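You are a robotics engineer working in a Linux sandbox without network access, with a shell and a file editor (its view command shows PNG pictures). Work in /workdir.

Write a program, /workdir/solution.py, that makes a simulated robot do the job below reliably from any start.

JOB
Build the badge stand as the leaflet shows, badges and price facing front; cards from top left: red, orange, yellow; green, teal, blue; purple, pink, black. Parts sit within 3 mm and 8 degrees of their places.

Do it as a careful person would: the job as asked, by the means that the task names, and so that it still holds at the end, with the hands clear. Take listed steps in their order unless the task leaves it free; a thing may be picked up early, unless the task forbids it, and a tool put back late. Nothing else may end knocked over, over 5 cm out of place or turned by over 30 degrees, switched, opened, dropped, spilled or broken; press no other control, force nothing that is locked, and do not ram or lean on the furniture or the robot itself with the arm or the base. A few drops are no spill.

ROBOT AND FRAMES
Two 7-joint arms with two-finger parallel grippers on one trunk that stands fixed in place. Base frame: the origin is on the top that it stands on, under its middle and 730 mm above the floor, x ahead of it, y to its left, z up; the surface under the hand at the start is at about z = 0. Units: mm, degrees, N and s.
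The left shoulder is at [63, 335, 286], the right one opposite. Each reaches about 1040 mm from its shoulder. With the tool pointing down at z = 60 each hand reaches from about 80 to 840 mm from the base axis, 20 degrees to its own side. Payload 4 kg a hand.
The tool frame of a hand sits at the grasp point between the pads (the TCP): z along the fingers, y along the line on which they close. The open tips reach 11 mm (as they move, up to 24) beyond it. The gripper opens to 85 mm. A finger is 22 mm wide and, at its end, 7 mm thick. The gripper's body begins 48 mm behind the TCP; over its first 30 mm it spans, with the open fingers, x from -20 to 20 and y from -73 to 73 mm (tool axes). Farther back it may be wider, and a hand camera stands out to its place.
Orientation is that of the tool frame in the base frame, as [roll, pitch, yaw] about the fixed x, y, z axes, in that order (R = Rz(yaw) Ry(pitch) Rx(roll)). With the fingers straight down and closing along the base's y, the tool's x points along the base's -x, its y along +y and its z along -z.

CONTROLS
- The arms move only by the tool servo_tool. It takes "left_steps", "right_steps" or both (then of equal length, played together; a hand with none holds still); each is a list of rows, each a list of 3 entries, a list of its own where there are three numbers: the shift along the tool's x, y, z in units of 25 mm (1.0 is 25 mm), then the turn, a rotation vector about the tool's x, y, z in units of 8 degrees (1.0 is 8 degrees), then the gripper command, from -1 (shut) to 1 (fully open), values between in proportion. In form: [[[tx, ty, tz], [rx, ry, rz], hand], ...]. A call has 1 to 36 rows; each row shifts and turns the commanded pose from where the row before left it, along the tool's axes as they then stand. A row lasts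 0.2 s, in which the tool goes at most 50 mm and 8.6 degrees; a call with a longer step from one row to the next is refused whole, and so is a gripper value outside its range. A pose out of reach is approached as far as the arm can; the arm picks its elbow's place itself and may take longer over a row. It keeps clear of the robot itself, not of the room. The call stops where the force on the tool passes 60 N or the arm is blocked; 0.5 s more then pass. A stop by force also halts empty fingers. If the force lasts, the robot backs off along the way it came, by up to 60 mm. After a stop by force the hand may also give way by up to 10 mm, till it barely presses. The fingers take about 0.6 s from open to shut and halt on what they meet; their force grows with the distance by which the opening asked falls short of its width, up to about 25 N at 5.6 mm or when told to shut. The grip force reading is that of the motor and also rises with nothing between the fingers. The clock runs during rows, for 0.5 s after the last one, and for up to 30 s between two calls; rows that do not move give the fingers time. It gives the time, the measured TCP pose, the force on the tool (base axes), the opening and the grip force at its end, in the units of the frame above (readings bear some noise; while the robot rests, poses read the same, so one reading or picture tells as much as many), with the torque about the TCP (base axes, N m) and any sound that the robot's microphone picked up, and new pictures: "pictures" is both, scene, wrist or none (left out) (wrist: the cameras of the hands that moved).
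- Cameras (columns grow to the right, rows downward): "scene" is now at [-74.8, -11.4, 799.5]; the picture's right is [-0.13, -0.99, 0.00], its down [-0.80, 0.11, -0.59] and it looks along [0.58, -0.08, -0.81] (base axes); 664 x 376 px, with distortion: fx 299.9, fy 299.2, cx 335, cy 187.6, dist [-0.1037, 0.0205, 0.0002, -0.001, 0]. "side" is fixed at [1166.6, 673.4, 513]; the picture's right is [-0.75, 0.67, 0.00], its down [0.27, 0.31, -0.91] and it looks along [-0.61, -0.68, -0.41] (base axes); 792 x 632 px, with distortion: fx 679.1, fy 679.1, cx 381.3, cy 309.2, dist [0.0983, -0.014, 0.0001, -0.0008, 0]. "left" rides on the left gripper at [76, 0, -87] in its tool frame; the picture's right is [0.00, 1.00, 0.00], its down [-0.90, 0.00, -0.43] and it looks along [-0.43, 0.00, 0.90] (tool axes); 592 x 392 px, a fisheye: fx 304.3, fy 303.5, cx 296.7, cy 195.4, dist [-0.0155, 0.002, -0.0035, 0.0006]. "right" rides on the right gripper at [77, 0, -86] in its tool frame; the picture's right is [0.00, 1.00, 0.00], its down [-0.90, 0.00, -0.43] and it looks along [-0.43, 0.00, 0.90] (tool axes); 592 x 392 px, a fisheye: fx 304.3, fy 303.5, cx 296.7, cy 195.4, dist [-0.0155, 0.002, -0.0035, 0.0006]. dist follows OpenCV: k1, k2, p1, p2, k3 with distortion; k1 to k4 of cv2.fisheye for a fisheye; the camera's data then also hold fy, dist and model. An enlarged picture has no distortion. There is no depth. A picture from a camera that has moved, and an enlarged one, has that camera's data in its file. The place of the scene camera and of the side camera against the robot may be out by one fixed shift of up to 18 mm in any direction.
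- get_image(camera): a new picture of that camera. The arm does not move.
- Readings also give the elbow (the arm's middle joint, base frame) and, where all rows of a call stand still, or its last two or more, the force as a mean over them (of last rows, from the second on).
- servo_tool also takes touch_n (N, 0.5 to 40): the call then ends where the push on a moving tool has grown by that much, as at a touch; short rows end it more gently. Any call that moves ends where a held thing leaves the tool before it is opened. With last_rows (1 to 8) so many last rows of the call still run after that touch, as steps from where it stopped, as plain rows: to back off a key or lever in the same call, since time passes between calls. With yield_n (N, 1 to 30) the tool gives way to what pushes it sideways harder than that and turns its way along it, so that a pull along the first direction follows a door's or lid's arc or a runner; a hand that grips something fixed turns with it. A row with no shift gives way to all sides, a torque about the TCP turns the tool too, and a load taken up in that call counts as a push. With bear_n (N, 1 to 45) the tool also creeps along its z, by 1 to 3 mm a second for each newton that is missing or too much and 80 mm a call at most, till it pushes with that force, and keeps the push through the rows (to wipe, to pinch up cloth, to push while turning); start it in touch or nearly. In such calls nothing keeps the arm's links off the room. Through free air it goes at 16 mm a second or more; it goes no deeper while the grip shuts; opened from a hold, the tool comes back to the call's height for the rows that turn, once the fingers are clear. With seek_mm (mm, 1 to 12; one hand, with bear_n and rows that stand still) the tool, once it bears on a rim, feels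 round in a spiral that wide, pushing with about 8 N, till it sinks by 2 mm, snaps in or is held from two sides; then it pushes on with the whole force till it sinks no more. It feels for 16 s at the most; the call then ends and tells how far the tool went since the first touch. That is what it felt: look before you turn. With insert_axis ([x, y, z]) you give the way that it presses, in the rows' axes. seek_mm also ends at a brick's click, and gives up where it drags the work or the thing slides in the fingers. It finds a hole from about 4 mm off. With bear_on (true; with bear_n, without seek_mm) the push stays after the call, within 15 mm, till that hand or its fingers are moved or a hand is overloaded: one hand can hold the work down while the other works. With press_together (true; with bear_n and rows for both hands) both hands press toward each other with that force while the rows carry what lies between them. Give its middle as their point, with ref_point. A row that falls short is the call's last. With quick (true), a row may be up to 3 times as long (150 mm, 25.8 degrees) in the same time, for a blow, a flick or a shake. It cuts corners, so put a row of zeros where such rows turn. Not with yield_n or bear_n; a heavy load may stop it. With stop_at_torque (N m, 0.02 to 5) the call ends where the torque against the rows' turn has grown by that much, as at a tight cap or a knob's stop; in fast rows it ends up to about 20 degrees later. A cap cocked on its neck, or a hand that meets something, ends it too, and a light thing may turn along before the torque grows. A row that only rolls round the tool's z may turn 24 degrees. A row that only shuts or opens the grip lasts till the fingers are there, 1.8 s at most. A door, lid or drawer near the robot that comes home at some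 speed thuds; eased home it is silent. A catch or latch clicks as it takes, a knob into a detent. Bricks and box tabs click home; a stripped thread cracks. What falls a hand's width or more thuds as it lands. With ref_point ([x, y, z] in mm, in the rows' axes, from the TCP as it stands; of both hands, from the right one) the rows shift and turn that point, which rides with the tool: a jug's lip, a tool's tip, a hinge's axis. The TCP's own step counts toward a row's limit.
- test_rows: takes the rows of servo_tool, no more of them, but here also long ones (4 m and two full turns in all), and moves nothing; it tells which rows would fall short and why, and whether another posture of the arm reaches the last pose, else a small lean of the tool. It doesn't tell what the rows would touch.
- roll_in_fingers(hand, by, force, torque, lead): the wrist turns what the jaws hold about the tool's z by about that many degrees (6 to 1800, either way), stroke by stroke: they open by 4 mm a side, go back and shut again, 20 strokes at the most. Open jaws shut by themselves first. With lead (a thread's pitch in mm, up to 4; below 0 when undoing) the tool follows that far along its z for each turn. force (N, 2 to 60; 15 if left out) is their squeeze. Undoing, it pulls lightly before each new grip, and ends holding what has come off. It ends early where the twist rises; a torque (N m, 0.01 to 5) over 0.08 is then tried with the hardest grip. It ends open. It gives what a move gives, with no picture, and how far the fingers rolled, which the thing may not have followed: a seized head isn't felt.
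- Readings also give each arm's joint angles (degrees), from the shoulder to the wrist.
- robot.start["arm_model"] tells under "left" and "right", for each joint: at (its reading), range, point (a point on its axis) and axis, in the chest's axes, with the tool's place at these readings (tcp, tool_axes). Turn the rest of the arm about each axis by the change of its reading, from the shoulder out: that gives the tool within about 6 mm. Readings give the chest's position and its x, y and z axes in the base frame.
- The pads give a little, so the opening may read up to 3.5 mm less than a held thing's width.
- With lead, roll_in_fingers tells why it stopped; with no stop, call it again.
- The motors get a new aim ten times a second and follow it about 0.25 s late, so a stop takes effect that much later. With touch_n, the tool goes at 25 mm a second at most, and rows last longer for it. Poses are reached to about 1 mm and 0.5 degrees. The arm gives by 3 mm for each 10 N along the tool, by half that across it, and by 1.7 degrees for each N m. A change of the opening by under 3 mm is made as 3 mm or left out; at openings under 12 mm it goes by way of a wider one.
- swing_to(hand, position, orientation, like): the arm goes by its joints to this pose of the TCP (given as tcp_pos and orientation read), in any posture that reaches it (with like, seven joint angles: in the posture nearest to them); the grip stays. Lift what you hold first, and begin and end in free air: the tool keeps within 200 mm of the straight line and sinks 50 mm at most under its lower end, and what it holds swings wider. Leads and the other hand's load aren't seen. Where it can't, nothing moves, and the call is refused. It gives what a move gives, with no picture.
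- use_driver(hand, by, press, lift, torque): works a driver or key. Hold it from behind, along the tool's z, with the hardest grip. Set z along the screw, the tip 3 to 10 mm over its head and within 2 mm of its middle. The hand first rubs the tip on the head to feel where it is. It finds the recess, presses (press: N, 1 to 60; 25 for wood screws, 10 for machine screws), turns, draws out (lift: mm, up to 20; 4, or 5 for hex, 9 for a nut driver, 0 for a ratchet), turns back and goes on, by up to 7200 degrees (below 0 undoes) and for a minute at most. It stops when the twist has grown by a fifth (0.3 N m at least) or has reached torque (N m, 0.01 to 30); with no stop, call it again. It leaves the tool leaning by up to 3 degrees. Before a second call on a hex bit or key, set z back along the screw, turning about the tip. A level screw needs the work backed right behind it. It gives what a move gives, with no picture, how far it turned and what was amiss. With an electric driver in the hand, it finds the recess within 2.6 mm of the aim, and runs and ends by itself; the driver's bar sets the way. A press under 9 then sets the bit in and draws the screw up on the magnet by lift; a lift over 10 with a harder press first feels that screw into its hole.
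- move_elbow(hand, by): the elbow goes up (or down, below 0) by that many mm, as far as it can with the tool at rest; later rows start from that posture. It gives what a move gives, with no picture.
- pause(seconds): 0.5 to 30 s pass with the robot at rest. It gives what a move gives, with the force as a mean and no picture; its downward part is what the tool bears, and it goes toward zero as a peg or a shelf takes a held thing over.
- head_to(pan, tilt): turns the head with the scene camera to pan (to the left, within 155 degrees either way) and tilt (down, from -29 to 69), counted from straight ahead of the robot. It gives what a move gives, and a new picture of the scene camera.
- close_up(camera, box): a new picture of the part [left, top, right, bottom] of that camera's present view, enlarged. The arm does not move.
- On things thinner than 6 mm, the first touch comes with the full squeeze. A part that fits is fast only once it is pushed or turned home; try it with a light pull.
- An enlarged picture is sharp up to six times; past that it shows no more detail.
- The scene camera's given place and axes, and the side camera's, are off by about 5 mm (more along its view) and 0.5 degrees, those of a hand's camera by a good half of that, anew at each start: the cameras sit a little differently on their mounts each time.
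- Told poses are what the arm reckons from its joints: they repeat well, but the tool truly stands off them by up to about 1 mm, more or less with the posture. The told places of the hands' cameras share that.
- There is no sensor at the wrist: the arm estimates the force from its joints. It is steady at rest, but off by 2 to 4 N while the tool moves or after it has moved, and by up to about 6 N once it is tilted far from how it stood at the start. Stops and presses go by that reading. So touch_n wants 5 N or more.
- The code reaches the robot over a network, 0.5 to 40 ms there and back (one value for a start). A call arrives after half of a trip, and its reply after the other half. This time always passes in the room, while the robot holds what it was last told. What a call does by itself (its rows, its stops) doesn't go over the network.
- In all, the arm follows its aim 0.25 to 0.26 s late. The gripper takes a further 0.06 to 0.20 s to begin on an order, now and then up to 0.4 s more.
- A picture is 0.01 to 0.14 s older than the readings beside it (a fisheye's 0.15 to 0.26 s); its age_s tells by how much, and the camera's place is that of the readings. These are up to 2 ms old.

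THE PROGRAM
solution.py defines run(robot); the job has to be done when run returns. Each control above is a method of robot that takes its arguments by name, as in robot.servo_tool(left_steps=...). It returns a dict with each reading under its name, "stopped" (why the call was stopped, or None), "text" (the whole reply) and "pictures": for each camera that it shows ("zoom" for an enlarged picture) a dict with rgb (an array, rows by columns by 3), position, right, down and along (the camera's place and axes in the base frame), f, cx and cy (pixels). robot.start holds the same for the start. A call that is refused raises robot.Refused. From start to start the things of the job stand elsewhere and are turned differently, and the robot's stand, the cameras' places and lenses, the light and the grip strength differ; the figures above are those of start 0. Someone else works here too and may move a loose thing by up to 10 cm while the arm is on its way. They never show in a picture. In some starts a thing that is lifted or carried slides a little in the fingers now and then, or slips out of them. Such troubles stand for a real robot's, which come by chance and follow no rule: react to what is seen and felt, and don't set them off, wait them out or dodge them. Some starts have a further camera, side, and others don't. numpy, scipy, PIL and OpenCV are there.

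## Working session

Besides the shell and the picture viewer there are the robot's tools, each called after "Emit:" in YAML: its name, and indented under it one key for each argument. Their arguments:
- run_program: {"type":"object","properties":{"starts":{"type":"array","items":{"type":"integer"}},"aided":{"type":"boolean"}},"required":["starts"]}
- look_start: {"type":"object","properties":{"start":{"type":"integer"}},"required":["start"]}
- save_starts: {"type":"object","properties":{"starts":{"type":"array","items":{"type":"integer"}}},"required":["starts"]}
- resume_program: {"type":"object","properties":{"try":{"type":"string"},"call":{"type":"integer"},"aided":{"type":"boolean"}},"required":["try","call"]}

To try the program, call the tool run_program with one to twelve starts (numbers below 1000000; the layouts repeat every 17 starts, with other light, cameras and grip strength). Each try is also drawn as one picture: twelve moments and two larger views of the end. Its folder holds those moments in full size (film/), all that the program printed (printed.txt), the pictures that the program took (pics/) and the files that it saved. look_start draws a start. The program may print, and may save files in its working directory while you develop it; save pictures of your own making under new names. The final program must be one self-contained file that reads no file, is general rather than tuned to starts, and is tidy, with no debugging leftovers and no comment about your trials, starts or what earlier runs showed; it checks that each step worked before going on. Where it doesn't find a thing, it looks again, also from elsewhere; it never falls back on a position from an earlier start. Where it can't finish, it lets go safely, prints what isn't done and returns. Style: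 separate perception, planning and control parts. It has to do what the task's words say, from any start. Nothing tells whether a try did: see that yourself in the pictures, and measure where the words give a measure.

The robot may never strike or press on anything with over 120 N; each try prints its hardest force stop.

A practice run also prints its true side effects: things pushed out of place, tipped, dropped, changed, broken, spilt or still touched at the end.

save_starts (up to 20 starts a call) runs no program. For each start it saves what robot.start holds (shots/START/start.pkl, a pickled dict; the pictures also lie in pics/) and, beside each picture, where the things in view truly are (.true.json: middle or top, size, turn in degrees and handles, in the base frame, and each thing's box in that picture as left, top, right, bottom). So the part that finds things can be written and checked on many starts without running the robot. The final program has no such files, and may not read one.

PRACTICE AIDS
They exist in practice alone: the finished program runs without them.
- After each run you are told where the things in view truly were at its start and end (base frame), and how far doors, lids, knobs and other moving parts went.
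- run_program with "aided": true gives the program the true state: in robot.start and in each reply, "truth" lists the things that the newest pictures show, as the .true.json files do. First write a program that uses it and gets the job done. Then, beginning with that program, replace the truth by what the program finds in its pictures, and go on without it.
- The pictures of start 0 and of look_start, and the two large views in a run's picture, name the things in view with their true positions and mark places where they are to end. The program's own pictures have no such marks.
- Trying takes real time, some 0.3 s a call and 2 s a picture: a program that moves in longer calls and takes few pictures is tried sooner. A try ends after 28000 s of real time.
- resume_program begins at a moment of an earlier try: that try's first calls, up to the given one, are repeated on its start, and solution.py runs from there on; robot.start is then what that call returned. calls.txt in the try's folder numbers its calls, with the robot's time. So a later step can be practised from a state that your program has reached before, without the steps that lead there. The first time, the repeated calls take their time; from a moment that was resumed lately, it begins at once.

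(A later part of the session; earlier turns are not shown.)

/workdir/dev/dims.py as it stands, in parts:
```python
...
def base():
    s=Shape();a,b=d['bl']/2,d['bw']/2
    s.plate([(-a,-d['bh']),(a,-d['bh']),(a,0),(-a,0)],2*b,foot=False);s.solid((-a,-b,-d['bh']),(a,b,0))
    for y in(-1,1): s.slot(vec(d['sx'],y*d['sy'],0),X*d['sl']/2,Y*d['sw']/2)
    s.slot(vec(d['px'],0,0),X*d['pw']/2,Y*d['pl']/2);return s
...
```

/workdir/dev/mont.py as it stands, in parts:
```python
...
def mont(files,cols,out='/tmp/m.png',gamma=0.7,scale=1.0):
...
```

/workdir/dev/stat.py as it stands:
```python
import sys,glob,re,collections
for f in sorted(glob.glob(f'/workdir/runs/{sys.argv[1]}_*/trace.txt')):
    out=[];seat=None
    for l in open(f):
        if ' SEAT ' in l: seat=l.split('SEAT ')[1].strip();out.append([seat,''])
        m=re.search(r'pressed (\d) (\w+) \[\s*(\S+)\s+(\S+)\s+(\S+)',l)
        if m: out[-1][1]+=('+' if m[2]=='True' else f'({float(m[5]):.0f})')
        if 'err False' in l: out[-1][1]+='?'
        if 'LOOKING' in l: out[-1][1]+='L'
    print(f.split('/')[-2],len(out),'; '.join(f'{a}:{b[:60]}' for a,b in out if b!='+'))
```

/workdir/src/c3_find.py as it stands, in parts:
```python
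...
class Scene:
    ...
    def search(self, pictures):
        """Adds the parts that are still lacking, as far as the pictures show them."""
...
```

Emit:
run_program:
  starts: [22,24,26,28,30,32,25,27,29,33,34,35]
  aided: true

```text
start 22: the program ran to its end; ended at 919 s after 523 calls; force stops 0; side effects: none; picture: runs/015_start22/film.png
truly, at the start (base frame, mm): stepped cheek middle [725.0, -45.0, 57.0], turned 90.0 degrees; stepped cheek middle [725.0, 125.0, 57.0], turned 90.0 degrees; plain rail middle [575.0, -157.0, 20.0], turned 180.0 degrees; plain rail middle [575.0, -267.0, 20.0], turned 180.0 degrees; drilled rail middle [575.0, -212.0, 20.0], turned 180.0 degrees; dowel post middle [725.0, 255.0, 61.0], turned 90.0 degrees; dowel post middle [725.0, 325.0, 61.0], turned 90.0 degrees; header sign middle [575.0, -322.0, 30.0], turned 180.0 degrees; price slate middle [660.0, 320.0, 25.0], turned 90.0 degrees; red badge card middle [563.0, 220.0, 44.0], turned 90.0 degrees; orange badge card middle [663.0, 220.0, 44.0], turned 90.0 degrees; yellow badge card middle [463.0, 320.0, 44.0], turned 90.0 degrees; green badge card middle [613.0, 220.0, 44.0], turned 90.0 degrees; teal badge card middle [513.0, 220.0, 44.0], turned 90.0 degrees; blue badge card middle [513.0, 320.0, 44.0], turned 90.0 degrees; purple badge card middle [463.0, 220.0, 44.0], turned 90.0 degrees
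truly, at the end (base frame, mm): stepped cheek middle [560.0, 113.0, 66.0], turned -180.0 degrees; stepped cheek middle [560.0, -83.0, 66.0], turned -180.0 degrees; plain rail middle [561.0, 15.0, 83.0], turned 90.0 degrees; plain rail middle [606.0, 15.0, 53.0], turned -90.0 degrees; drilled rail middle [514.0, 15.0, 113.0], turned 90.0 degrees; dowel post middle [513.0, 129.0, 160.0], turned 90.0 degrees; dowel post middle [514.0, -99.0, 160.0], turned 90.0 degrees; header sign middle [513.0, 15.0, 217.0], turned -90.0 degrees; price slate middle [645.0, 15.0, 36.0], turned 90.0 degrees; red badge card middle [520.0, -48.0, 148.0], turned 90.0 degrees; orange badge card middle [519.0, 15.0, 148.0], turned 90.0 degrees; yellow badge card middle [519.0, 76.0, 148.0], turned 90.0 degrees; green badge card middle [566.0, -47.0, 118.0], turned 90.0 degrees; teal badge card middle [566.0, 15.0, 118.0], turned 90.0 degrees; blue badge card middle [566.0, 76.0, 118.0], turned 90.0 degrees; purple badge card middle [612.0, -46.0, 88.0], turned 90.0 degrees

start 24: the program ran to its end; ended at 1226 s after 689 calls; force stops 0; side effects: none; picture: runs/015_start24/film.png
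truly, at the start (base frame, mm): stepped cheek middle [725.0, -45.0, 57.0], turned 90.0 degrees; stepped cheek middle [725.0, 125.0, 57.0], turned 90.0 degrees; plain rail middle [448.0, 48.0, 20.0], turned 89.0 degrees; plain rail middle [612.0, -264.0, 20.0], turned 4.0 degrees; drilled rail middle [575.0, -212.0, 20.0], turned 180.0 degrees; dowel post middle [725.0, 255.0, 61.0], turned 90.0 degrees; dowel post middle [725.0, 325.0, 61.0], turned 90.0 degrees; header sign middle [575.0, -322.0, 30.0], turned 180.0 degrees; price slate middle [660.0, 320.0, 25.0], turned 90.0 degrees; red badge card middle [563.0, 220.0, 44.0], turned 90.0 degrees; orange badge card middle [663.0, 220.0, 44.0], turned 90.0 degrees; yellow badge card middle [463.0, 320.0, 44.0], turned 90.0 degrees; green badge card middle [613.0, 220.0, 44.0], turned 90.0 degrees; teal badge card middle [513.0, 220.0, 44.0], turned 90.0 degrees; blue badge card middle [513.0, 320.0, 44.0], turned 90.0 degrees; purple badge card middle [463.0, 220.0, 44.0], turned 90.0 degrees
truly, at the end (base frame, mm): stepped cheek middle [560.0, -83.0, 66.0], turned -180.0 degrees; stepped cheek middle [559.0, 113.0, 66.0], turned -180.0 degrees; plain rail middle [605.0, 15.0, 53.0], turned -90.0 degrees; plain rail middle [559.0, 15.0, 83.0], turned -90.0 degrees; drilled rail middle [513.0, 15.0, 113.0], turned 90.0 degrees; dowel post middle [514.0, 129.0, 160.0], turned 90.0 degrees; dowel post middle [514.0, -99.0, 160.0], turned 90.0 degrees; header sign middle [514.0, 16.0, 217.0], turned -90.0 degrees; price slate middle [645.0, 16.0, 36.0], turned 90.0 degrees; red badge card middle [519.0, -46.0, 148.0], turned 90.0 degrees; orange badge card middle [519.0, 15.0, 148.0], turned 90.0 degrees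; yellow badge card middle [519.0, 77.0, 148.0], turned 90.0 degrees; green badge card middle [565.0, -47.0, 118.0], turned 90.0 degrees; teal badge card middle [565.0, 14.0, 118.0], turned 90.0 degrees; blue badge card middle [565.0, 76.0, 118.0], turned 90.0 degrees; purple badge card middle [611.0, -47.0, 88.0], turned 90.0 degrees
the price slate did not go in; looking for it

start 26: the program ran to its end; ended at 868 s after 486 calls; force stops 0; side effects: none; picture: runs/015_start26/film.png
truly, at the start (base frame, mm): stepped cheek middle [725.0, -45.0, 57.0], turned 90.0 degrees; stepped cheek middle [725.0, 125.0, 57.0], turned 90.0 degrees; plain rail middle [575.0, -157.0, 20.0], turned 180.0 degrees; plain rail middle [575.0, -267.0, 20.0], turned 180.0 degrees; drilled rail middle [575.0, -212.0, 20.0], turned 180.0 degrees; dowel post middle [725.0, 255.0, 61.0], turned 90.0 degrees; dowel post middle [725.0, 325.0, 61.0], turned 90.0 degrees; header sign middle [640.0, -322.0, 30.0], turned 176.0 degrees; price slate middle [660.0, 320.0, 25.0], turned 90.0 degrees; red badge card middle [563.0, 220.0, 44.0], turned 90.0 degrees; orange badge card middle [663.0, 220.0, 44.0], turned 90.0 degrees; yellow badge card middle [463.0, 320.0, 44.0], turned 90.0 degrees; green badge card middle [613.0, 220.0, 44.0], turned 90.0 degrees; teal badge card middle [513.0, 220.0, 44.0], turned 90.0 degrees; blue badge card middle [513.0, 320.0, 44.0], turned 90.0 degrees; purple badge card middle [463.0, 220.0, 44.0], turned 90.0 degrees
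truly, at the end (base frame, mm): stepped cheek middle [559.0, -83.0, 66.0], turned 180.0 degrees; stepped cheek middle [559.0, 113.0, 66.0], turned -180.0 degrees; plain rail middle [605.0, 15.0, 53.0], turned -90.0 degrees; plain rail middle [559.0, 14.0, 83.0], turned 90.0 degrees; drilled rail middle [513.0, 14.0, 113.0], turned -90.0 degrees; dowel post middle [512.0, 128.0, 160.0], turned 90.0 degrees; dowel post middle [513.0, -100.0, 160.0], turned 90.0 degrees; header sign middle [513.0, 14.0, 217.0], turned 90.0 degrees; price slate middle [645.0, 16.0, 36.0], turned 90.0 degrees; red badge card middle [519.0, -48.0, 148.0], turned 90.0 degrees; orange badge card middle [519.0, 14.0, 148.0], turned 90.0 degrees; yellow badge card middle [518.0, 77.0, 148.0], turned 90.0 degrees; green badge card middle [564.0, -48.0, 118.0], turned 90.0 degrees; teal badge card middle [565.0, 15.0, 118.0], turned 90.0 degrees; blue badge card middle [565.0, 76.0, 118.0], turned 90.0 degrees; purple badge card middle [610.0, -47.0, 88.0], turned 90.0 degrees

start 28: the program ran to its end; ended at 843 s after 486 calls; force stops 0; side effects: none; picture: runs/015_start28/film.png
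truly, at the start (base frame, mm): stepped cheek middle [725.0, -45.0, 57.0], turned 90.0 degrees; stepped cheek middle [725.0, 125.0, 57.0], turned 90.0 degrees; plain rail middle [575.0, -157.0, 20.0], turned 180.0 degrees; plain rail middle [575.0, -267.0, 20.0], turned 180.0 degrees; drilled rail middle [575.0, -212.0, 20.0], turned 180.0 degrees; dowel post middle [725.0, 255.0, 61.0], turned 90.0 degrees; dowel post middle [725.0, 325.0, 61.0], turned 90.0 degrees; header sign middle [593.0, -353.0, 30.0], turned -177.0 degrees; price slate middle [660.0, 320.0, 25.0], turned 90.0 degrees; red badge card middle [563.0, 220.0, 44.0], turned 90.0 degrees; orange badge card middle [663.0, 220.0, 44.0], turned 90.0 degrees; yellow badge card middle [463.0, 320.0, 44.0], turned 90.0 degrees; green badge card middle [613.0, 220.0, 44.0], turned 90.0 degrees; teal badge card middle [513.0, 220.0, 44.0], turned 90.0 degrees; blue badge card middle [513.0, 320.0, 44.0], turned 90.0 degrees; purple badge card middle [463.0, 220.0, 44.0], turned 90.0 degrees
truly, at the end (base frame, mm): stepped cheek middle [559.0, -83.0, 66.0], turned 180.0 degrees; stepped cheek middle [560.0, 113.0, 66.0], turned 180.0 degrees; plain rail middle [559.0, 15.0, 83.0], turned 90.0 degrees; plain rail middle [605.0, 15.0, 53.0], turned 90.0 degrees; drilled rail middle [514.0, 15.0, 113.0], turned -90.0 degrees; dowel post middle [514.0, 129.0, 160.0], turned 90.0 degrees; dowel post middle [514.0, -99.0, 160.0], turned 90.0 degrees; header sign middle [514.0, 16.0, 217.0], turned -90.0 degrees; price slate middle [645.0, 14.0, 36.0], turned 90.0 degrees; red badge card middle [519.0, -48.0, 148.0], turned 90.0 degrees; orange badge card middle [519.0, 15.0, 148.0], turned 90.0 degrees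; yellow badge card middle [519.0, 77.0, 148.0], turned 90.0 degrees; green badge card middle [564.0, -48.0, 118.0], turned 90.0 degrees; teal badge card middle [565.0, 14.0, 118.0], turned 90.0 degrees; blue badge card middle [565.0, 76.0, 118.0], turned 90.0 degrees; purple badge card middle [611.0, -47.0, 88.0], turned 90.0 degrees

start 30: the program ran to its end; ended at 984 s after 563 calls; force stops 0; side effects: none; picture: runs/015_start30/film.png
truly, at the start (base frame, mm): stepped cheek middle [725.0, -45.0, 57.0], turned 90.0 degrees; stepped cheek middle [725.0, 125.0, 57.0], turned 90.0 degrees; plain rail middle [575.0, -157.0, 20.0], turned 180.0 degrees; plain rail middle [575.0, -267.0, 20.0], turned 180.0 degrees; drilled rail middle [575.0, -212.0, 20.0], turned 180.0 degrees; dowel post middle [725.0, 255.0, 61.0], turned 90.0 degrees; dowel post middle [725.0, 325.0, 61.0], turned 90.0 degrees; header sign middle [761.0, -144.0, 30.0], turned 91.0 degrees; price slate middle [660.0, 320.0, 25.0], turned 90.0 degrees; red badge card middle [563.0, 220.0, 44.0], turned 90.0 degrees; orange badge card middle [663.0, 220.0, 44.0], turned 90.0 degrees; yellow badge card middle [463.0, 320.0, 44.0], turned 90.0 degrees; green badge card middle [613.0, 220.0, 44.0], turned 90.0 degrees; teal badge card middle [513.0, 220.0, 44.0], turned 90.0 degrees; blue badge card middle [513.0, 320.0, 44.0], turned 90.0 degrees; purple badge card middle [463.0, 220.0, 44.0], turned 90.0 degrees
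truly, at the end (base frame, mm): stepped cheek middle [559.0, 113.0, 66.0], turned 180.0 degrees; stepped cheek middle [560.0, -83.0, 66.0], turned -180.0 degrees; plain rail middle [559.0, 15.0, 83.0], turned 90.0 degrees; plain rail middle [605.0, 15.0, 53.0], turned -90.0 degrees; drilled rail middle [513.0, 15.0, 113.0], turned 90.0 degrees; dowel post middle [513.0, 129.0, 160.0], turned 90.0 degrees; dowel post middle [513.0, -99.0, 160.0], turned 90.0 degrees; header sign middle [513.0, 16.0, 217.0], turned 90.0 degrees; price slate middle [645.0, 15.0, 36.0], turned 90.0 degrees; red badge card middle [519.0, -46.0, 148.0], turned 90.0 degrees; orange badge card middle [519.0, 16.0, 148.0], turned 90.0 degrees; yellow badge card middle [519.0, 77.0, 148.0], turned 90.0 degrees; green badge card middle [565.0, -48.0, 118.0], turned 90.0 degrees; teal badge card middle [565.0, 14.0, 118.0], turned 90.0 degrees; blue badge card middle [565.0, 76.0, 118.0], turned 90.0 degrees; purple badge card middle [611.0, -47.0, 88.0], turned 90.0 degrees
the cheek does not seem to sit right; looking for it

start 32: the program ran to its end; ended at 926 s after 533 calls; force stops 0; side effects: none; picture: runs/015_start32/film.png
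truly, at the start (base frame, mm): stepped cheek middle [775.0, -45.0, 57.0], turned 90.0 degrees; stepped cheek middle [775.0, 125.0, 57.0], turned 90.0 degrees; plain rail middle [710.0, -366.0, 11.0], turned 0.0 degrees; plain rail middle [625.0, -267.0, 20.0], turned 180.0 degrees; drilled rail middle [625.0, -212.0, 20.0], turned 180.0 degrees; dowel post middle [775.0, 255.0, 61.0], turned 90.0 degrees; dowel post middle [775.0, 325.0, 61.0], turned 90.0 degrees; header sign middle [625.0, -322.0, 30.0], turned 180.0 degrees; price slate middle [710.0, 320.0, 25.0], turned 90.0 degrees; red badge card middle [613.0, 220.0, 44.0], turned 90.0 degrees; orange badge card middle [713.0, 220.0, 44.0], turned 90.0 degrees; yellow badge card middle [513.0, 320.0, 44.0], turned 90.0 degrees; green badge card middle [663.0, 220.0, 44.0], turned 90.0 degrees; teal badge card middle [563.0, 220.0, 44.0], turned 90.0 degrees; blue badge card middle [563.0, 320.0, 44.0], turned 90.0 degrees; purple badge card middle [513.0, 220.0, 44.0], turned 90.0 degrees
truly, at the end (base frame, mm): stepped cheek middle [610.0, -83.0, 66.0], turned -180.0 degrees; stepped cheek middle [610.0, 113.0, 66.0], turned -180.0 degrees; plain rail middle [656.0, 15.0, 53.0], turned -90.0 degrees; plain rail middle [610.0, 15.0, 83.0], turned 90.0 degrees; drilled rail middle [564.0, 15.0, 113.0], turned 90.0 degrees; dowel post middle [563.0, -99.0, 160.0], turned 90.0 degrees; dowel post middle [565.0, 128.0, 160.0], turned 90.0 degrees; header sign middle [564.0, 15.0, 217.0], turned -90.0 degrees; price slate middle [695.0, 15.0, 36.0], turned 90.0 degrees; red badge card middle [569.0, -48.0, 148.0], turned 90.0 degrees; orange badge card middle [569.0, 14.0, 148.0], turned 90.0 degrees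; yellow badge card middle [570.0, 77.0, 148.0], turned 90.0 degrees; green badge card middle [615.0, -47.0, 118.0], turned 90.0 degrees; teal badge card middle [615.0, 14.0, 118.0], turned 90.0 degrees; blue badge card middle [615.0, 77.0, 118.0], turned 90.0 degrees; purple badge card middle [662.0, -47.0, 88.0], turned 90.0 degrees

start 25: the program ran to its end; ended at 1201 s after 684 calls; force stops 0; side effects: none; picture: runs/015_start25/film.png
truly, at the start (base frame, mm): stepped cheek middle [725.0, -45.0, 57.0], turned 90.0 degrees; stepped cheek middle [725.0, 125.0, 57.0], turned 90.0 degrees; plain rail middle [575.0, -157.0, 20.0], turned 180.0 degrees; plain rail middle [575.0, -267.0, 20.0], turned 180.0 degrees; drilled rail middle [575.0, -212.0, 20.0], turned 180.0 degrees; dowel post middle [725.0, 255.0, 61.0], turned 90.0 degrees; dowel post middle [725.0, 325.0, 61.0], turned 90.0 degrees; header sign middle [575.0, -322.0, 30.0], turned 180.0 degrees; price slate middle [660.0, 320.0, 25.0], turned 90.0 degrees; red badge card middle [563.0, 220.0, 44.0], turned 90.0 degrees; orange badge card middle [663.0, 220.0, 44.0], turned 90.0 degrees; yellow badge card middle [463.0, 320.0, 44.0], turned 90.0 degrees; green badge card middle [613.0, 220.0, 44.0], turned 90.0 degrees; teal badge card middle [513.0, 220.0, 44.0], turned 90.0 degrees; blue badge card middle [513.0, 320.0, 44.0], turned 90.0 degrees; purple badge card middle [463.0, 220.0, 44.0], turned 90.0 degrees
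truly, at the end (base frame, mm): stepped cheek middle [560.0, -83.0, 66.0], turned 180.0 degrees; stepped cheek middle [560.0, 113.0, 66.0], turned 180.0 degrees; plain rail middle [560.0, 15.0, 83.0], turned 90.0 degrees; plain rail middle [605.0, 14.0, 53.0], turned 90.0 degrees; drilled rail middle [513.0, 15.0, 113.0], turned 90.0 degrees; dowel post middle [513.0, 129.0, 160.0], turned 90.0 degrees; dowel post middle [513.0, -99.0, 160.0], turned 90.0 degrees; header sign middle [514.0, 16.0, 217.0], turned -90.0 degrees; price slate middle [645.0, 16.0, 36.0], turned 90.0 degrees; red badge card middle [519.0, -47.0, 148.0], turned 90.0 degrees; orange badge card middle [519.0, 15.0, 148.0], turned 90.0 degrees; yellow badge card middle [519.0, 77.0, 148.0], turned 90.0 degrees; green badge card middle [565.0, -48.0, 118.0], turned 90.0 degrees; teal badge card middle [565.0, 15.0, 118.0], turned 90.0 degrees; blue badge card middle [565.0, 76.0, 118.0], turned 90.0 degrees; purple badge card middle [611.0, -48.0, 88.0], turned 90.0 degrees
the price slate did not go in; looking for it

start 27: the program ran to its end; ended at 389 s after 148 calls; force stops 0; side effects: none; picture: runs/015_start27/film.png
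truly, at the start (base frame, mm): stepped cheek middle [725.0, -45.0, 57.0], turned 90.0 degrees; stepped cheek middle [725.0, 125.0, 57.0], turned 90.0 degrees; plain rail middle [575.0, -157.0, 20.0], turned 180.0 degrees; plain rail middle [575.0, -267.0, 20.0], turned 180.0 degrees; drilled rail middle [575.0, -212.0, 20.0], turned 180.0 degrees; dowel post middle [725.0, 255.0, 61.0], turned 90.0 degrees; dowel post middle [725.0, 325.0, 61.0], turned 90.0 degrees; header sign middle [575.0, -322.0, 30.0], turned 180.0 degrees; price slate middle [660.0, 320.0, 25.0], turned 90.0 degrees; red badge card middle [563.0, 220.0, 44.0], turned 90.0 degrees; orange badge card middle [663.0, 220.0, 44.0], turned 90.0 degrees; yellow badge card middle [463.0, 320.0, 44.0], turned 90.0 degrees; green badge card middle [613.0, 220.0, 44.0], turned 90.0 degrees; teal badge card middle [513.0, 220.0, 44.0], turned 90.0 degrees; blue badge card middle [513.0, 320.0, 44.0], turned 90.0 degrees; purple badge card middle [463.0, 220.0, 44.0], turned 90.0 degrees
truly, at the end (base frame, mm): stepped cheek middle [725.0, -45.0, 57.0], turned 90.0 degrees; stepped cheek middle [590.0, 51.0, 77.0], turned -75.0 degrees; plain rail middle [575.0, -157.0, 20.0], turned 180.0 degrees; plain rail middle [575.0, -267.0, 20.0], turned 180.0 degrees; drilled rail middle [575.0, -212.0, 20.0], turned 180.0 degrees; dowel post middle [725.0, 255.0, 61.0], turned 90.0 degrees; dowel post middle [725.0, 325.0, 61.0], turned 90.0 degrees; header sign middle [575.0, -322.0, 30.0], turned 180.0 degrees; price slate middle [660.0, 320.0, 25.0], turned 90.0 degrees; red badge card middle [564.0, 220.0, 44.0], turned 90.0 degrees; orange badge card middle [664.0, 220.0, 44.0], turned 90.0 degrees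; yellow badge card middle [464.0, 320.0, 44.0], turned 90.0 degrees; green badge card middle [614.0, 220.0, 44.0], turned 90.0 degrees; teal badge card middle [514.0, 220.0, 44.0], turned 90.0 degrees; blue badge card middle [514.0, 320.0, 44.0], turned 90.0 degrees; purple badge card middle [464.0, 220.0, 44.0], turned 90.0 degrees
the cheek slipped out of the fingers; looking for it
the cheek is not to be seen

start 29: the program ran to its end; ended at 2861 s after 1566 calls; force stops 0; side effects: none; picture: runs/015_start29/film.png
truly, at the start (base frame, mm): stepped cheek middle [725.0, -45.0, 57.0], turned 90.0 degrees; stepped cheek middle [725.0, 125.0, 57.0], turned 90.0 degrees; plain rail middle [575.0, -157.0, 20.0], turned 180.0 degrees; plain rail middle [575.0, -267.0, 20.0], turned 180.0 degrees; drilled rail middle [575.0, -212.0, 20.0], turned 180.0 degrees; dowel post middle [725.0, 255.0, 61.0], turned 90.0 degrees; dowel post middle [725.0, 325.0, 61.0], turned 90.0 degrees; header sign middle [575.0, -322.0, 30.0], turned 180.0 degrees; price slate middle [660.0, 320.0, 25.0], turned 90.0 degrees; red badge card middle [563.0, 220.0, 44.0], turned 90.0 degrees; orange badge card middle [663.0, 220.0, 44.0], turned 90.0 degrees; yellow badge card middle [463.0, 320.0, 44.0], turned 90.0 degrees; green badge card middle [613.0, 220.0, 44.0], turned 90.0 degrees; teal badge card middle [513.0, 220.0, 44.0], turned 90.0 degrees; blue badge card middle [513.0, 320.0, 44.0], turned 90.0 degrees; purple badge card middle [463.0, 220.0, 44.0], turned 90.0 degrees
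truly, at the end (base frame, mm): stepped cheek middle [560.0, 113.0, 66.0], turned 180.0 degrees; stepped cheek middle [560.0, -83.0, 66.0], turned 180.0 degrees; plain rail middle [560.0, 15.0, 83.0], turned 90.0 degrees; plain rail middle [606.0, 15.0, 53.0], turned 90.0 degrees; drilled rail middle [514.0, 14.0, 113.0], turned 90.0 degrees; dowel post middle [515.0, -99.0, 160.0], turned 90.0 degrees; dowel post middle [513.0, 129.0, 160.0], turned 90.0 degrees; header sign middle [514.0, 14.0, 217.0], turned 90.0 degrees; price slate middle [682.0, -200.0, 25.0], turned -1.0 degrees; red badge card middle [520.0, -48.0, 148.0], turned 90.0 degrees; orange badge card middle [520.0, 15.0, 148.0], turned 90.0 degrees; yellow badge card middle [519.0, 77.0, 148.0], turned 90.0 degrees; green badge card middle [565.0, -47.0, 118.0], turned 90.0 degrees; teal badge card middle [565.0, 15.0, 118.0], turned 90.0 degrees; blue badge card middle [565.0, 77.0, 118.0], turned 90.0 degrees; purple badge card middle [612.0, -48.0, 88.0], turned 90.0 degrees
the cheek does not seem to sit right; looking for it
the cheek does not seem to sit right; looking for it
the cheek does not seem to sit right; looking for it
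the cheek does not seem to sit right; looking for it
the plain rail slipped out of the fingers; looking for it
the purple card slipped out of the fingers; looking for it
the header does not seem to sit right; looking for it
the price slate did not go in; looking for it
the price slate did not go in; looking for it
the price slate did not go in; looking for it
the price slate did not go in; looking for it
the price slate did not go in; looking for it
the price slate did not go in; looking for it
the price slate could not be built in

start 33: the program ran to its end; ended at 969 s after 550 calls; force stops 0; side effects: none; picture: runs/015_start33/film.png
truly, at the start (base frame, mm): stepped cheek middle [725.0, -45.0, 57.0], turned 90.0 degrees; stepped cheek middle [725.0, 125.0, 57.0], turned 90.0 degrees; plain rail middle [575.0, -157.0, 20.0], turned 180.0 degrees; plain rail middle [626.0, -263.0, 20.0], turned -7.0 degrees; drilled rail middle [575.0, -212.0, 20.0], turned 180.0 degrees; dowel post middle [725.0, 255.0, 61.0], turned 90.0 degrees; dowel post middle [725.0, 325.0, 61.0], turned 90.0 degrees; header sign middle [575.0, -322.0, 30.0], turned 180.0 degrees; price slate middle [660.0, 320.0, 25.0], turned 90.0 degrees; red badge card middle [563.0, 220.0, 44.0], turned 90.0 degrees; orange badge card middle [663.0, 220.0, 44.0], turned 90.0 degrees; yellow badge card middle [463.0, 320.0, 44.0], turned 90.0 degrees; green badge card middle [613.0, 220.0, 44.0], turned 90.0 degrees; teal badge card middle [513.0, 220.0, 44.0], turned 90.0 degrees; blue badge card middle [513.0, 320.0, 44.0], turned 90.0 degrees; purple badge card middle [463.0, 220.0, 44.0], turned 90.0 degrees
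truly, at the end (base frame, mm): stepped cheek middle [560.0, -83.0, 66.0], turned 180.0 degrees; stepped cheek middle [560.0, 113.0, 66.0], turned 180.0 degrees; plain rail middle [606.0, 14.0, 53.0], turned 90.0 degrees; plain rail middle [560.0, 14.0, 83.0], turned -90.0 degrees; drilled rail middle [514.0, 14.0, 113.0], turned 90.0 degrees; dowel post middle [513.0, 128.0, 160.0], turned 91.0 degrees; dowel post middle [514.0, -100.0, 160.0], turned 90.0 degrees; header sign middle [514.0, 14.0, 217.0], turned 90.0 degrees; price slate middle [645.0, 14.0, 36.0], turned 90.0 degrees; red badge card middle [519.0, -48.0, 148.0], turned 90.0 degrees; orange badge card middle [519.0, 15.0, 148.0], turned 90.0 degrees; yellow badge card middle [519.0, 76.0, 148.0], turned 90.0 degrees; green badge card middle [565.0, -48.0, 118.0], turned 90.0 degrees; teal badge card middle [565.0, 14.0, 118.0], turned 90.0 degrees; blue badge card middle [565.0, 76.0, 118.0], turned 90.0 degrees; purple badge card middle [612.0, -48.0, 88.0], turned 90.0 degrees
the plain rail is not where it was; looking for it
the blue card slipped out of the fingers; looking for it

start 34: the program ran to its end; ended at 886 s after 507 calls; force stops 0; side effects: none; picture: runs/015_start34/film.png
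truly, at the start (base frame, mm): stepped cheek middle [725.0, -45.0, 57.0], turned 90.0 degrees; stepped cheek middle [725.0, 125.0, 57.0], turned 90.0 degrees; plain rail middle [575.0, -157.0, 20.0], turned 180.0 degrees; plain rail middle [575.0, -267.0, 20.0], turned 180.0 degrees; drilled rail middle [575.0, -212.0, 20.0], turned 180.0 degrees; dowel post middle [725.0, 255.0, 61.0], turned 90.0 degrees; dowel post middle [725.0, 325.0, 61.0], turned 90.0 degrees; header sign middle [575.0, -322.0, 30.0], turned 180.0 degrees; price slate middle [660.0, 320.0, 25.0], turned 90.0 degrees; red badge card middle [563.0, 220.0, 44.0], turned 90.0 degrees; orange badge card middle [663.0, 220.0, 44.0], turned 90.0 degrees; yellow badge card middle [463.0, 320.0, 44.0], turned 90.0 degrees; green badge card middle [613.0, 220.0, 44.0], turned 90.0 degrees; teal badge card middle [513.0, 220.0, 44.0], turned 90.0 degrees; blue badge card middle [513.0, 320.0, 44.0], turned 90.0 degrees; purple badge card middle [463.0, 220.0, 44.0], turned 90.0 degrees
truly, at the end (base frame, mm): stepped cheek middle [560.0, 113.0, 66.0], turned 180.0 degrees; stepped cheek middle [560.0, -83.0, 66.0], turned 180.0 degrees; plain rail middle [560.0, 15.0, 83.0], turned 90.0 degrees; plain rail middle [605.0, 14.0, 53.0], turned 90.0 degrees; drilled rail middle [514.0, 15.0, 113.0], turned 90.0 degrees; dowel post middle [514.0, 129.0, 160.0], turned 89.0 degrees; dowel post middle [513.0, -99.0, 160.0], turned 90.0 degrees; header sign middle [514.0, 16.0, 217.0], turned -90.0 degrees; price slate middle [645.0, 14.0, 36.0], turned 90.0 degrees; red badge card middle [519.0, -47.0, 148.0], turned 90.0 degrees; orange badge card middle [519.0, 16.0, 148.0], turned 90.0 degrees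; yellow badge card middle [520.0, 77.0, 148.0], turned 90.0 degrees; green badge card middle [565.0, -48.0, 118.0], turned 90.0 degrees; teal badge card middle [565.0, 15.0, 118.0], turned 90.0 degrees; blue badge card middle [565.0, 76.0, 118.0], turned 90.0 degrees; purple badge card middle [611.0, -48.0, 88.0], turned 90.0 degrees

start 35: the program ran to its end; ended at 867 s after 490 calls; force stops 0; side effects: none; picture: runs/015_start35/film.png
truly, at the start (base frame, mm): stepped cheek middle [725.0, -45.0, 57.0], turned 90.0 degrees; stepped cheek middle [725.0, 125.0, 57.0], turned 90.0 degrees; plain rail middle [575.0, -157.0, 20.0], turned 180.0 degrees; plain rail middle [575.0, -267.0, 20.0], turned 180.0 degrees; drilled rail middle [575.0, -212.0, 20.0], turned 180.0 degrees; dowel post middle [725.0, 255.0, 61.0], turned 90.0 degrees; dowel post middle [725.0, 325.0, 61.0], turned 90.0 degrees; header sign middle [575.0, -322.0, 30.0], turned 180.0 degrees; price slate middle [660.0, 320.0, 25.0], turned 90.0 degrees; red badge card middle [563.0, 220.0, 44.0], turned 90.0 degrees; orange badge card middle [663.0, 220.0, 44.0], turned 90.0 degrees; yellow badge card middle [463.0, 320.0, 44.0], turned 90.0 degrees; green badge card middle [613.0, 220.0, 44.0], turned 90.0 degrees; teal badge card middle [513.0, 220.0, 44.0], turned 90.0 degrees; blue badge card middle [513.0, 320.0, 44.0], turned 90.0 degrees; purple badge card middle [463.0, 220.0, 44.0], turned 90.0 degrees
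truly, at the end (base frame, mm): stepped cheek middle [560.0, 113.0, 66.0], turned 180.0 degrees; stepped cheek middle [559.0, -83.0, 66.0], turned 180.0 degrees; plain rail middle [605.0, 15.0, 53.0], turned -90.0 degrees; plain rail middle [559.0, 15.0, 83.0], turned -90.0 degrees; drilled rail middle [513.0, 15.0, 113.0], turned -90.0 degrees; dowel post middle [513.0, 129.0, 160.0], turned 90.0 degrees; dowel post middle [513.0, -99.0, 160.0], turned 91.0 degrees; header sign middle [513.0, 15.0, 217.0], turned -90.0 degrees; price slate middle [645.0, 15.0, 36.0], turned 90.0 degrees; red badge card middle [518.0, -48.0, 148.0], turned 90.0 degrees; orange badge card middle [519.0, 15.0, 148.0], turned 90.0 degrees; yellow badge card middle [519.0, 77.0, 148.0], turned 90.0 degrees; green badge card middle [565.0, -47.0, 118.0], turned 90.0 degrees; teal badge card middle [565.0, 14.0, 118.0], turned 90.0 degrees; blue badge card middle [565.0, 76.0, 118.0], turned 90.0 degrees; purple badge card middle [611.0, -48.0, 88.0], turned 90.0 degrees
```

```bash
cd /workdir && python3 dev/stat.py 015; tail -qn1 runs/015_*/trace.txt | tr '\n' ' '; awk '/SEAT price/{f=1} f' runs/015_start29/trace.txt | cut -c1-260 | head -40
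```

```text
015_start22 18 left cheek:(1)+; price slate:(1)+
015_start24 18 price slate:(-0)(-1)(-1)(1)(-1)(-2)L(-0)(-1)(1)(0)+
015_start25 18 left cheek:(1)+; price slate:(-1)?(-5)?(-5)??L(-5)(-1)+
015_start26 18 
015_start27 1 left cheek:L
015_start28 18 
015_start29 18 right cheek:(-0)(1)+L(-1)(-0)(1)+L(-0)+L(-0)(-5)+?L; low rail:L+; purple card:L; header:+L; price slate:(-0)?(-0)(-3)(0)(-2)L(3)??(-1)(0)(-3)L(1)?(-1)??(0)(1)L(3)(2
015_start30 18 right cheek:+L+
015_start32 18 
015_start33 18 low rail:L+; blue card:L+
015_start34 18 price slate:(-1)+
015_start35 18 
[523 t=919] END real 1863 cpu 141 [689 t=1226] END real 2444 cpu 171 [684 t=1202] END real 2393 cpu 164 [486 t=868] END real 1699 cpu 140 [148 t=389] END real 648 cpu 56 [486 t=843] END real 1737 cpu 134 [1566 t=2861] END real 5431 cpu 343 [563 t=984] END real 1929 cpu 146 [533 t=926] END real 1823 cpu 143 [550 t=969] END real 1918 cpu 149 [507 t=886] END real 1787 cpu 136 [490 t=868] END real 1760 cpu 132 [830 t=1503] SEAT price slate
[830 t=1503]  pick left [660.09 319.37   8.64] tool [ 0.   0.  30.6] lean 0 w 70 open 85.0
[831 t=1505]   ELBOW left [ 16.  18.  35.  84. -10.  82. -70.] [-10.  16.   0.  84.   0.  81. -80.]
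[831 t=1505]   call left stop: out of reach pos [480.1 400.  329.7] F [-2.8  0.   0.9] w 84.8
[833 t=1509]   fit272 price  s=0.84/40 x=0.88 z=0.81 m=18 d=[ 0.   -0.25  0.    0.3   0.    0.02]
[838 t=1519]   held w 70.0 f 27.8 J [ 6. 53.  9. 70. -9. 58.  5.]
[841 t=1524]   fit273 price  s=0.78/47 x=0.66 z=0.79 m=18 d=[ 0.07 -0.52  0.68 -0.02 -0.05  0.05] | base s=0.26/76 x=0.27 z=0.26 m=-11 st=[-0.08  0.21 -0.59] st=[-0.26 -0.61  0.14]
[841 t=1524]   fit274 price  s=0.78/47 x=0.64 z=0.80 m=18 d=[ 0.1  -0.56  4.51 -0.05 -0.05  0.05] | base s=0.26/76 x=0.27 z=0.26 m=-11 st=[-0.11  0.13 -0.51] st=[-0.22 -0.74  0.19]
[841 t=1524]   fit275 price  s=0.51/56 x=0.22 z=0.60 m=6 d=[ 0.11 -1.04 -1.8   4.48 -0.07  0.75] | base s=0.22/41 x=0.23 z=0.22 m=-8 st=[ 0.24 -0.08 -0.41] st=[ 0.32 -0.35  0.07]
[841 t=1524]   fit276 price  s=0.78/47 x=0.66 z=0.79 m=18 d=[ 0.09 -2.55  0.8  -5.95 -0.07  0.05] | base s=0.26/76 x=0.27 z=0.26 m=-11 st=[-0.11  0.2  -0.57] st=[-0.28 -0.57  0.13]
[841 t=1524]   fit277 price  s=0.78/47 x=0.64 z=0.80 m=18 d=[ 0.1   1.48  0.79  5.94 -0.06  0.05] | base s=0.26/76 x=0.27 z=0.26 m=-11 st=[-0.1   0.2  -0.61] st=[-0.19 -0.71  0.19]
[841 t=1524]    err True 2 [ 1.78 -0.55 14.03 -0.42 -0.05  0.8 ]
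[846 t=1530]   fit278 price  s=0.77/74 x=0.60 z=0.79 m=28 d=[ 0.09 -0.74  0.44 -0.23  0.24  0.06] | base s=0.26/108 x=0.24 z=0.26 m=-15 st=[ 0.05 -0.41  0.19] st=[-0.1  -0.56  0.06] st=[ 0.44 -0.11 -0.47]
[846 t=1530]   fit279 price  s=0.76/74 x=0.59 z=0.78 m=27 d=[ 0.28 -0.42  3.82 -0.44  0.34  0.15] | base s=0.24/108 x=0.23 z=0.24 m=-17 st=[-0.1  -0.42  0.4 ] st=[ 0.1  -0.18  0.06] st=[ 0.48 -0.58 -0.38]
[846 t=1530]   fit280 price  s=0.65/41 x=0.50 z=0.69 m=11 d=[-0.05  1.39  3.97 -5.06  0.16  0.01] | base s=0.24/105 x=0.23 z=0.24 m=-17 st=[ 0.12 -0.91  0.83] st=[ 0.08  0.08 -0.01] st=[ 0.51 -0.04 -0.09]
[846 t=1530]   fit281 price  s=0.76/70 x=0.45 z=0.84 m=26 d=[ 0.22 -0.74 -2.21 -7.42 -0.19 -0.32] | base s=0.21/108 x=0.19 z=0.21 m=-21 st=[0.4  0.26 0.5 ] st=[-0.42 -0.14  0.06] st=[ 0.16 -0.03  0.18]
[846 t=1530]   fit282 price  s=0.71/44 x=0.46 z=0.80 m=14 d=[ 0.25  4.06 -2.65  3.91  0.01 -0.08] | base s=0.26/110 x=0.24 z=0.26 m=-16 st=[-0.14 -0.34 -0.65] st=[-0.28 -0.65  0.11] st=[ 0.39 -0.17 -0.06]
[846 t=1530]    err True 3 [-0.36 -1.01  3.82 -0.22  0.16 -0.19]
[847 t=1533]   call left stop: stopped in row 8 (left hand): the force on the tool changed  pos [646.7  10.2  61.2] F [-0.2  1.   2.9] w 70.0
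[848 t=1541]   pressed 0 False [ 0.66  0.42 -0.07 -0.02 -1.24  0.41] F [-2.   3.5  4.7]
[852 t=1546]   fit283 price  s=0.75/47 x=0.66 z=0.79 m=17 d=[-0.09 -0.62  0.54 -0.3   0.06  0.07] | base s=0.27/85 x=0.28 z=0.28 m=-11 st=[ 0.09  0.21 -0.65] st=[-0.14 -0.89  0.02]
[852 t=1546]   fit284 price  s=0.74/50 x=0.40 z=0.83 m=18 d=[ 0.06  1.93 -0.22 -2.24  0.13  0.11] | base s=0.29/80 x=0.32 z=0.28 m=-10 st=[ 0.16 -0.03 -0.02] st=[ 0.16 -0.11  0.07]
[852 t=1546]   fit285 price  s=0.55/43 x=0.41 z=0.61 m=7 d=[ 0.01  3.6   2.8   5.46  0.03 -0.11] | base s=0.28/81 x=0.26 z=0.29 m=-10 st=[ 0.35 -0.17  0.66] st=[-0.61 -0.79  0.08]
[852 t=1546]   fit286 price  s=0.72/48 x=0.46 z=0.81 m=16 d=[ 0.16 -0.56 -3.46 -7.45  0.08  0.07] | base s=0.31/84 x=0.29 z=0.31 m=-8 st=[0.52 0.47 0.88] st=[-0.85 -0.75  0.04]
[852 t=1546]   fit287 price  s=0.75/45 x=0.62 z=0.80 m=16 d=[-0.29  1.37  0.75  5.64  0.14  0.15] | base s=0.31/86 x=0.29 z=0.31 m=-9 st=[ 0.27  0.22 -0.77] st=[-0.32 -1.08 -0.14]
[852 t=1546]    err True 2 [-0.45  0.83 13.84 -0.09 -1.36  0.89]
[859 t=1553]   fit288 price  s=0.74/66 x=0.62 z=0.77 m=23 d=[-0.13 -0.98  0.14 -0.59  0.04 -0.03] | base s=0.25/134 x=0.23 z=0.25 m=-21 st=[ 0.08 -0.57 -0.17] st=[-0.21 -0.59 -0.13] st=[ 0.36  0.1  -0.03] st=[ 0.2  -0.21  0.29]
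[859 t=1553]   fit289 price  s=0.72/67 x=0.64 z=0.74 m=22 d=[-0.06 -0.95  4.13 -0.55  0.35  0.13] | base s=0.24/138 x=0.24 z=0.24 m=-23 st=[ 0.03 -0.58 -0.06] st=[-0.13 -0.06  0.16] st=[ 0.34 -0.08 -0.06] st=[ 0.35 -0.42  0.06]
[859 t=1553]   fit290 price  s=0.46/51 x=0.66 z=0.37 m=3 d=[-0.06 -1.04  0.57 -1.51  0.13  0.17] | base s=0.24/113 x=0.21 z=0.24 m=-19 st=[-0.07 -0.51 -0.1 ] st=[-0.43 -0.56  0.01] st=[ 0.2   0.1  -0.04] st=[ 0.46 -0.34  0.12]
[859 t=1553]   fit291 price  s=0.73/66 x=0.71 z=0.74 m=22 d=[-0.09 -2.91  0.5  -6.46  0.21  0.01] | base s=0.25/146 x=0.23 z=0.25 m=-23 st=[ 0.03 -0.38 -0.14] st=[-0.48 -0.56  0.06] st=[ 0.29  0.13 -0.11] st=[ 0.44 -0.17  0.24]
[859 t=1553]   fit292 price  s=0.74/66 x=0.64 z=0.77 m=23 d=[-0.21  1.08  0.3   5.39  0.02 -0.05] | base s=0.25/135 x=0.24 z=0.26 m=-20 st=[ 0.14 -0.53 -0.2 ] st=[-0.27 -0.56 -0.18] st=[ 0.14  0.12 -0.01] st=[ 0.18 -0.2   0.28]
[859 t=1553]    err False 4 [-0.04  0.53  4.43  0.2   0.14  0.3 ]
[862 t=1557]   fit293 price  s=0.75/42 x=0.59 z=0.76 m=15 d=[-0.04 -0.59  0.27 -0.68  0.09 -0.04] | base s=0.28/54 x=0.27 z=0.28 m=-7 st=[ 0.01 -0.26 -0.31] st=[-0.24 -1.06 -0.15]
[862 t=1557]   fit294 price  s=0.75/44 x=0.56 z=0.79 m=16 d=[-0.25  0.59  2.   -1.57  0.12 -0.07] | base s=0.25/52 x=0.24 z=0.25 m=-8 st=[-0.31 -0.4   0.06] st=[-0.1  -0.97 -0.21]
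[862 t=1557]   fit295 price  s=0.46/31 x=0.47 z=0.46 m=2 d=[-0.2  -0.89 -1.59 -4.44  0.13 -0.1 ] | base s=0.25/52 x=0.25 z=0.25 m=-8 st=[-0.4  -0.56 -0.29] st=[ 0.39 -0.16 -0.02]
[862 t=1557]   fit296 price  s=0.76/44 x=0.57 z=0.80 m=17 d=[ 0.1  -1.84 -2.05 -7.56  0.09 -0.04] | base s=0.23/53 x=0.24 z=0.23 m=-9 st=[ 0.47 -0.53 -0.05] st=[ 0.38 -0.06  0.02]
[862 t=1557]   fit297 price  s=0.75/44 x=0.57 z=0.79 m=16 d=[-0.18  2.65 -1.67  4.41  0.09 -0.11] | base s=0.24/52 x=0.25 z=0.24 m=-9 st=[-0.37 -0.51 -0.06] st=[ 0.32 -0.11  0.01]
[862 t=1557]    err True 2 [ 0.17  0.17  4.   -0.27  0.2   0.19]
[869 t=1564]   fit298 price  s=0.70/50 x=0.57 z=0.74 m=15 d=[ 0.1  -0.96  0.08 -0.61  0.11  0.02] | base s=0.32/111 x=0.31 z=0.32 m=-9 st=[ 0.04 -0.16 -0.44] st=[-0.47 -0.88 -0.1 ] st=[ 0.09 -0.07 -0.1 ] st=[ 0.22 -0.83  0.13]
[869 t=1564]   fit299 price  s=0.72/49 x=0.52 z=0.79 m=16 d=[ 0.21  1.04  0.81 -1.79  0.01 -0.09] | base s=0.32/113 x=0.31 z=0.32 m=-10 st=[ 0.52 -0.1   0.37] st=[ 0.06 -0.96 -0.22] st=[-0.8   0.44  0.21] st=[ 0.03 -0.81  0.13]
```

```bash
cd /workdir && python3 - <<'E'
import sys;sys.path.insert(0,'dev');from mont import *
a=cv2.imread('runs/015_start29/f278.jpg');
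import re,glob
def last(run):
    L=[l for l in open(f'runs/{run}/trace.txt') if re.search(r'fit\d+ price.*base.*st=.*st=.*st=',l)]
    print(L[0][:220]);return cv2.imread(f'runs/{run}/f{int(re.search(r"fit(\d+)",L[0])[1]):03d}.jpg')
mont([a,last('015_start25')],1,gamma=.8,scale=.9)
E
```

```text
[496 t=845]   fit152 price  s=0.81/58 x=0.57 z=0.86 m=24 d=[-0.15  0.52 -2.35 -1.25  0.19 -0.38] | base s=0.87/64 x=0.89 z=0.87 m=31 st=[-0.02 -0.66 -0.36] st=[1.28 0.26 0.29] st=[-0.27 -0.24 -0.15]
```

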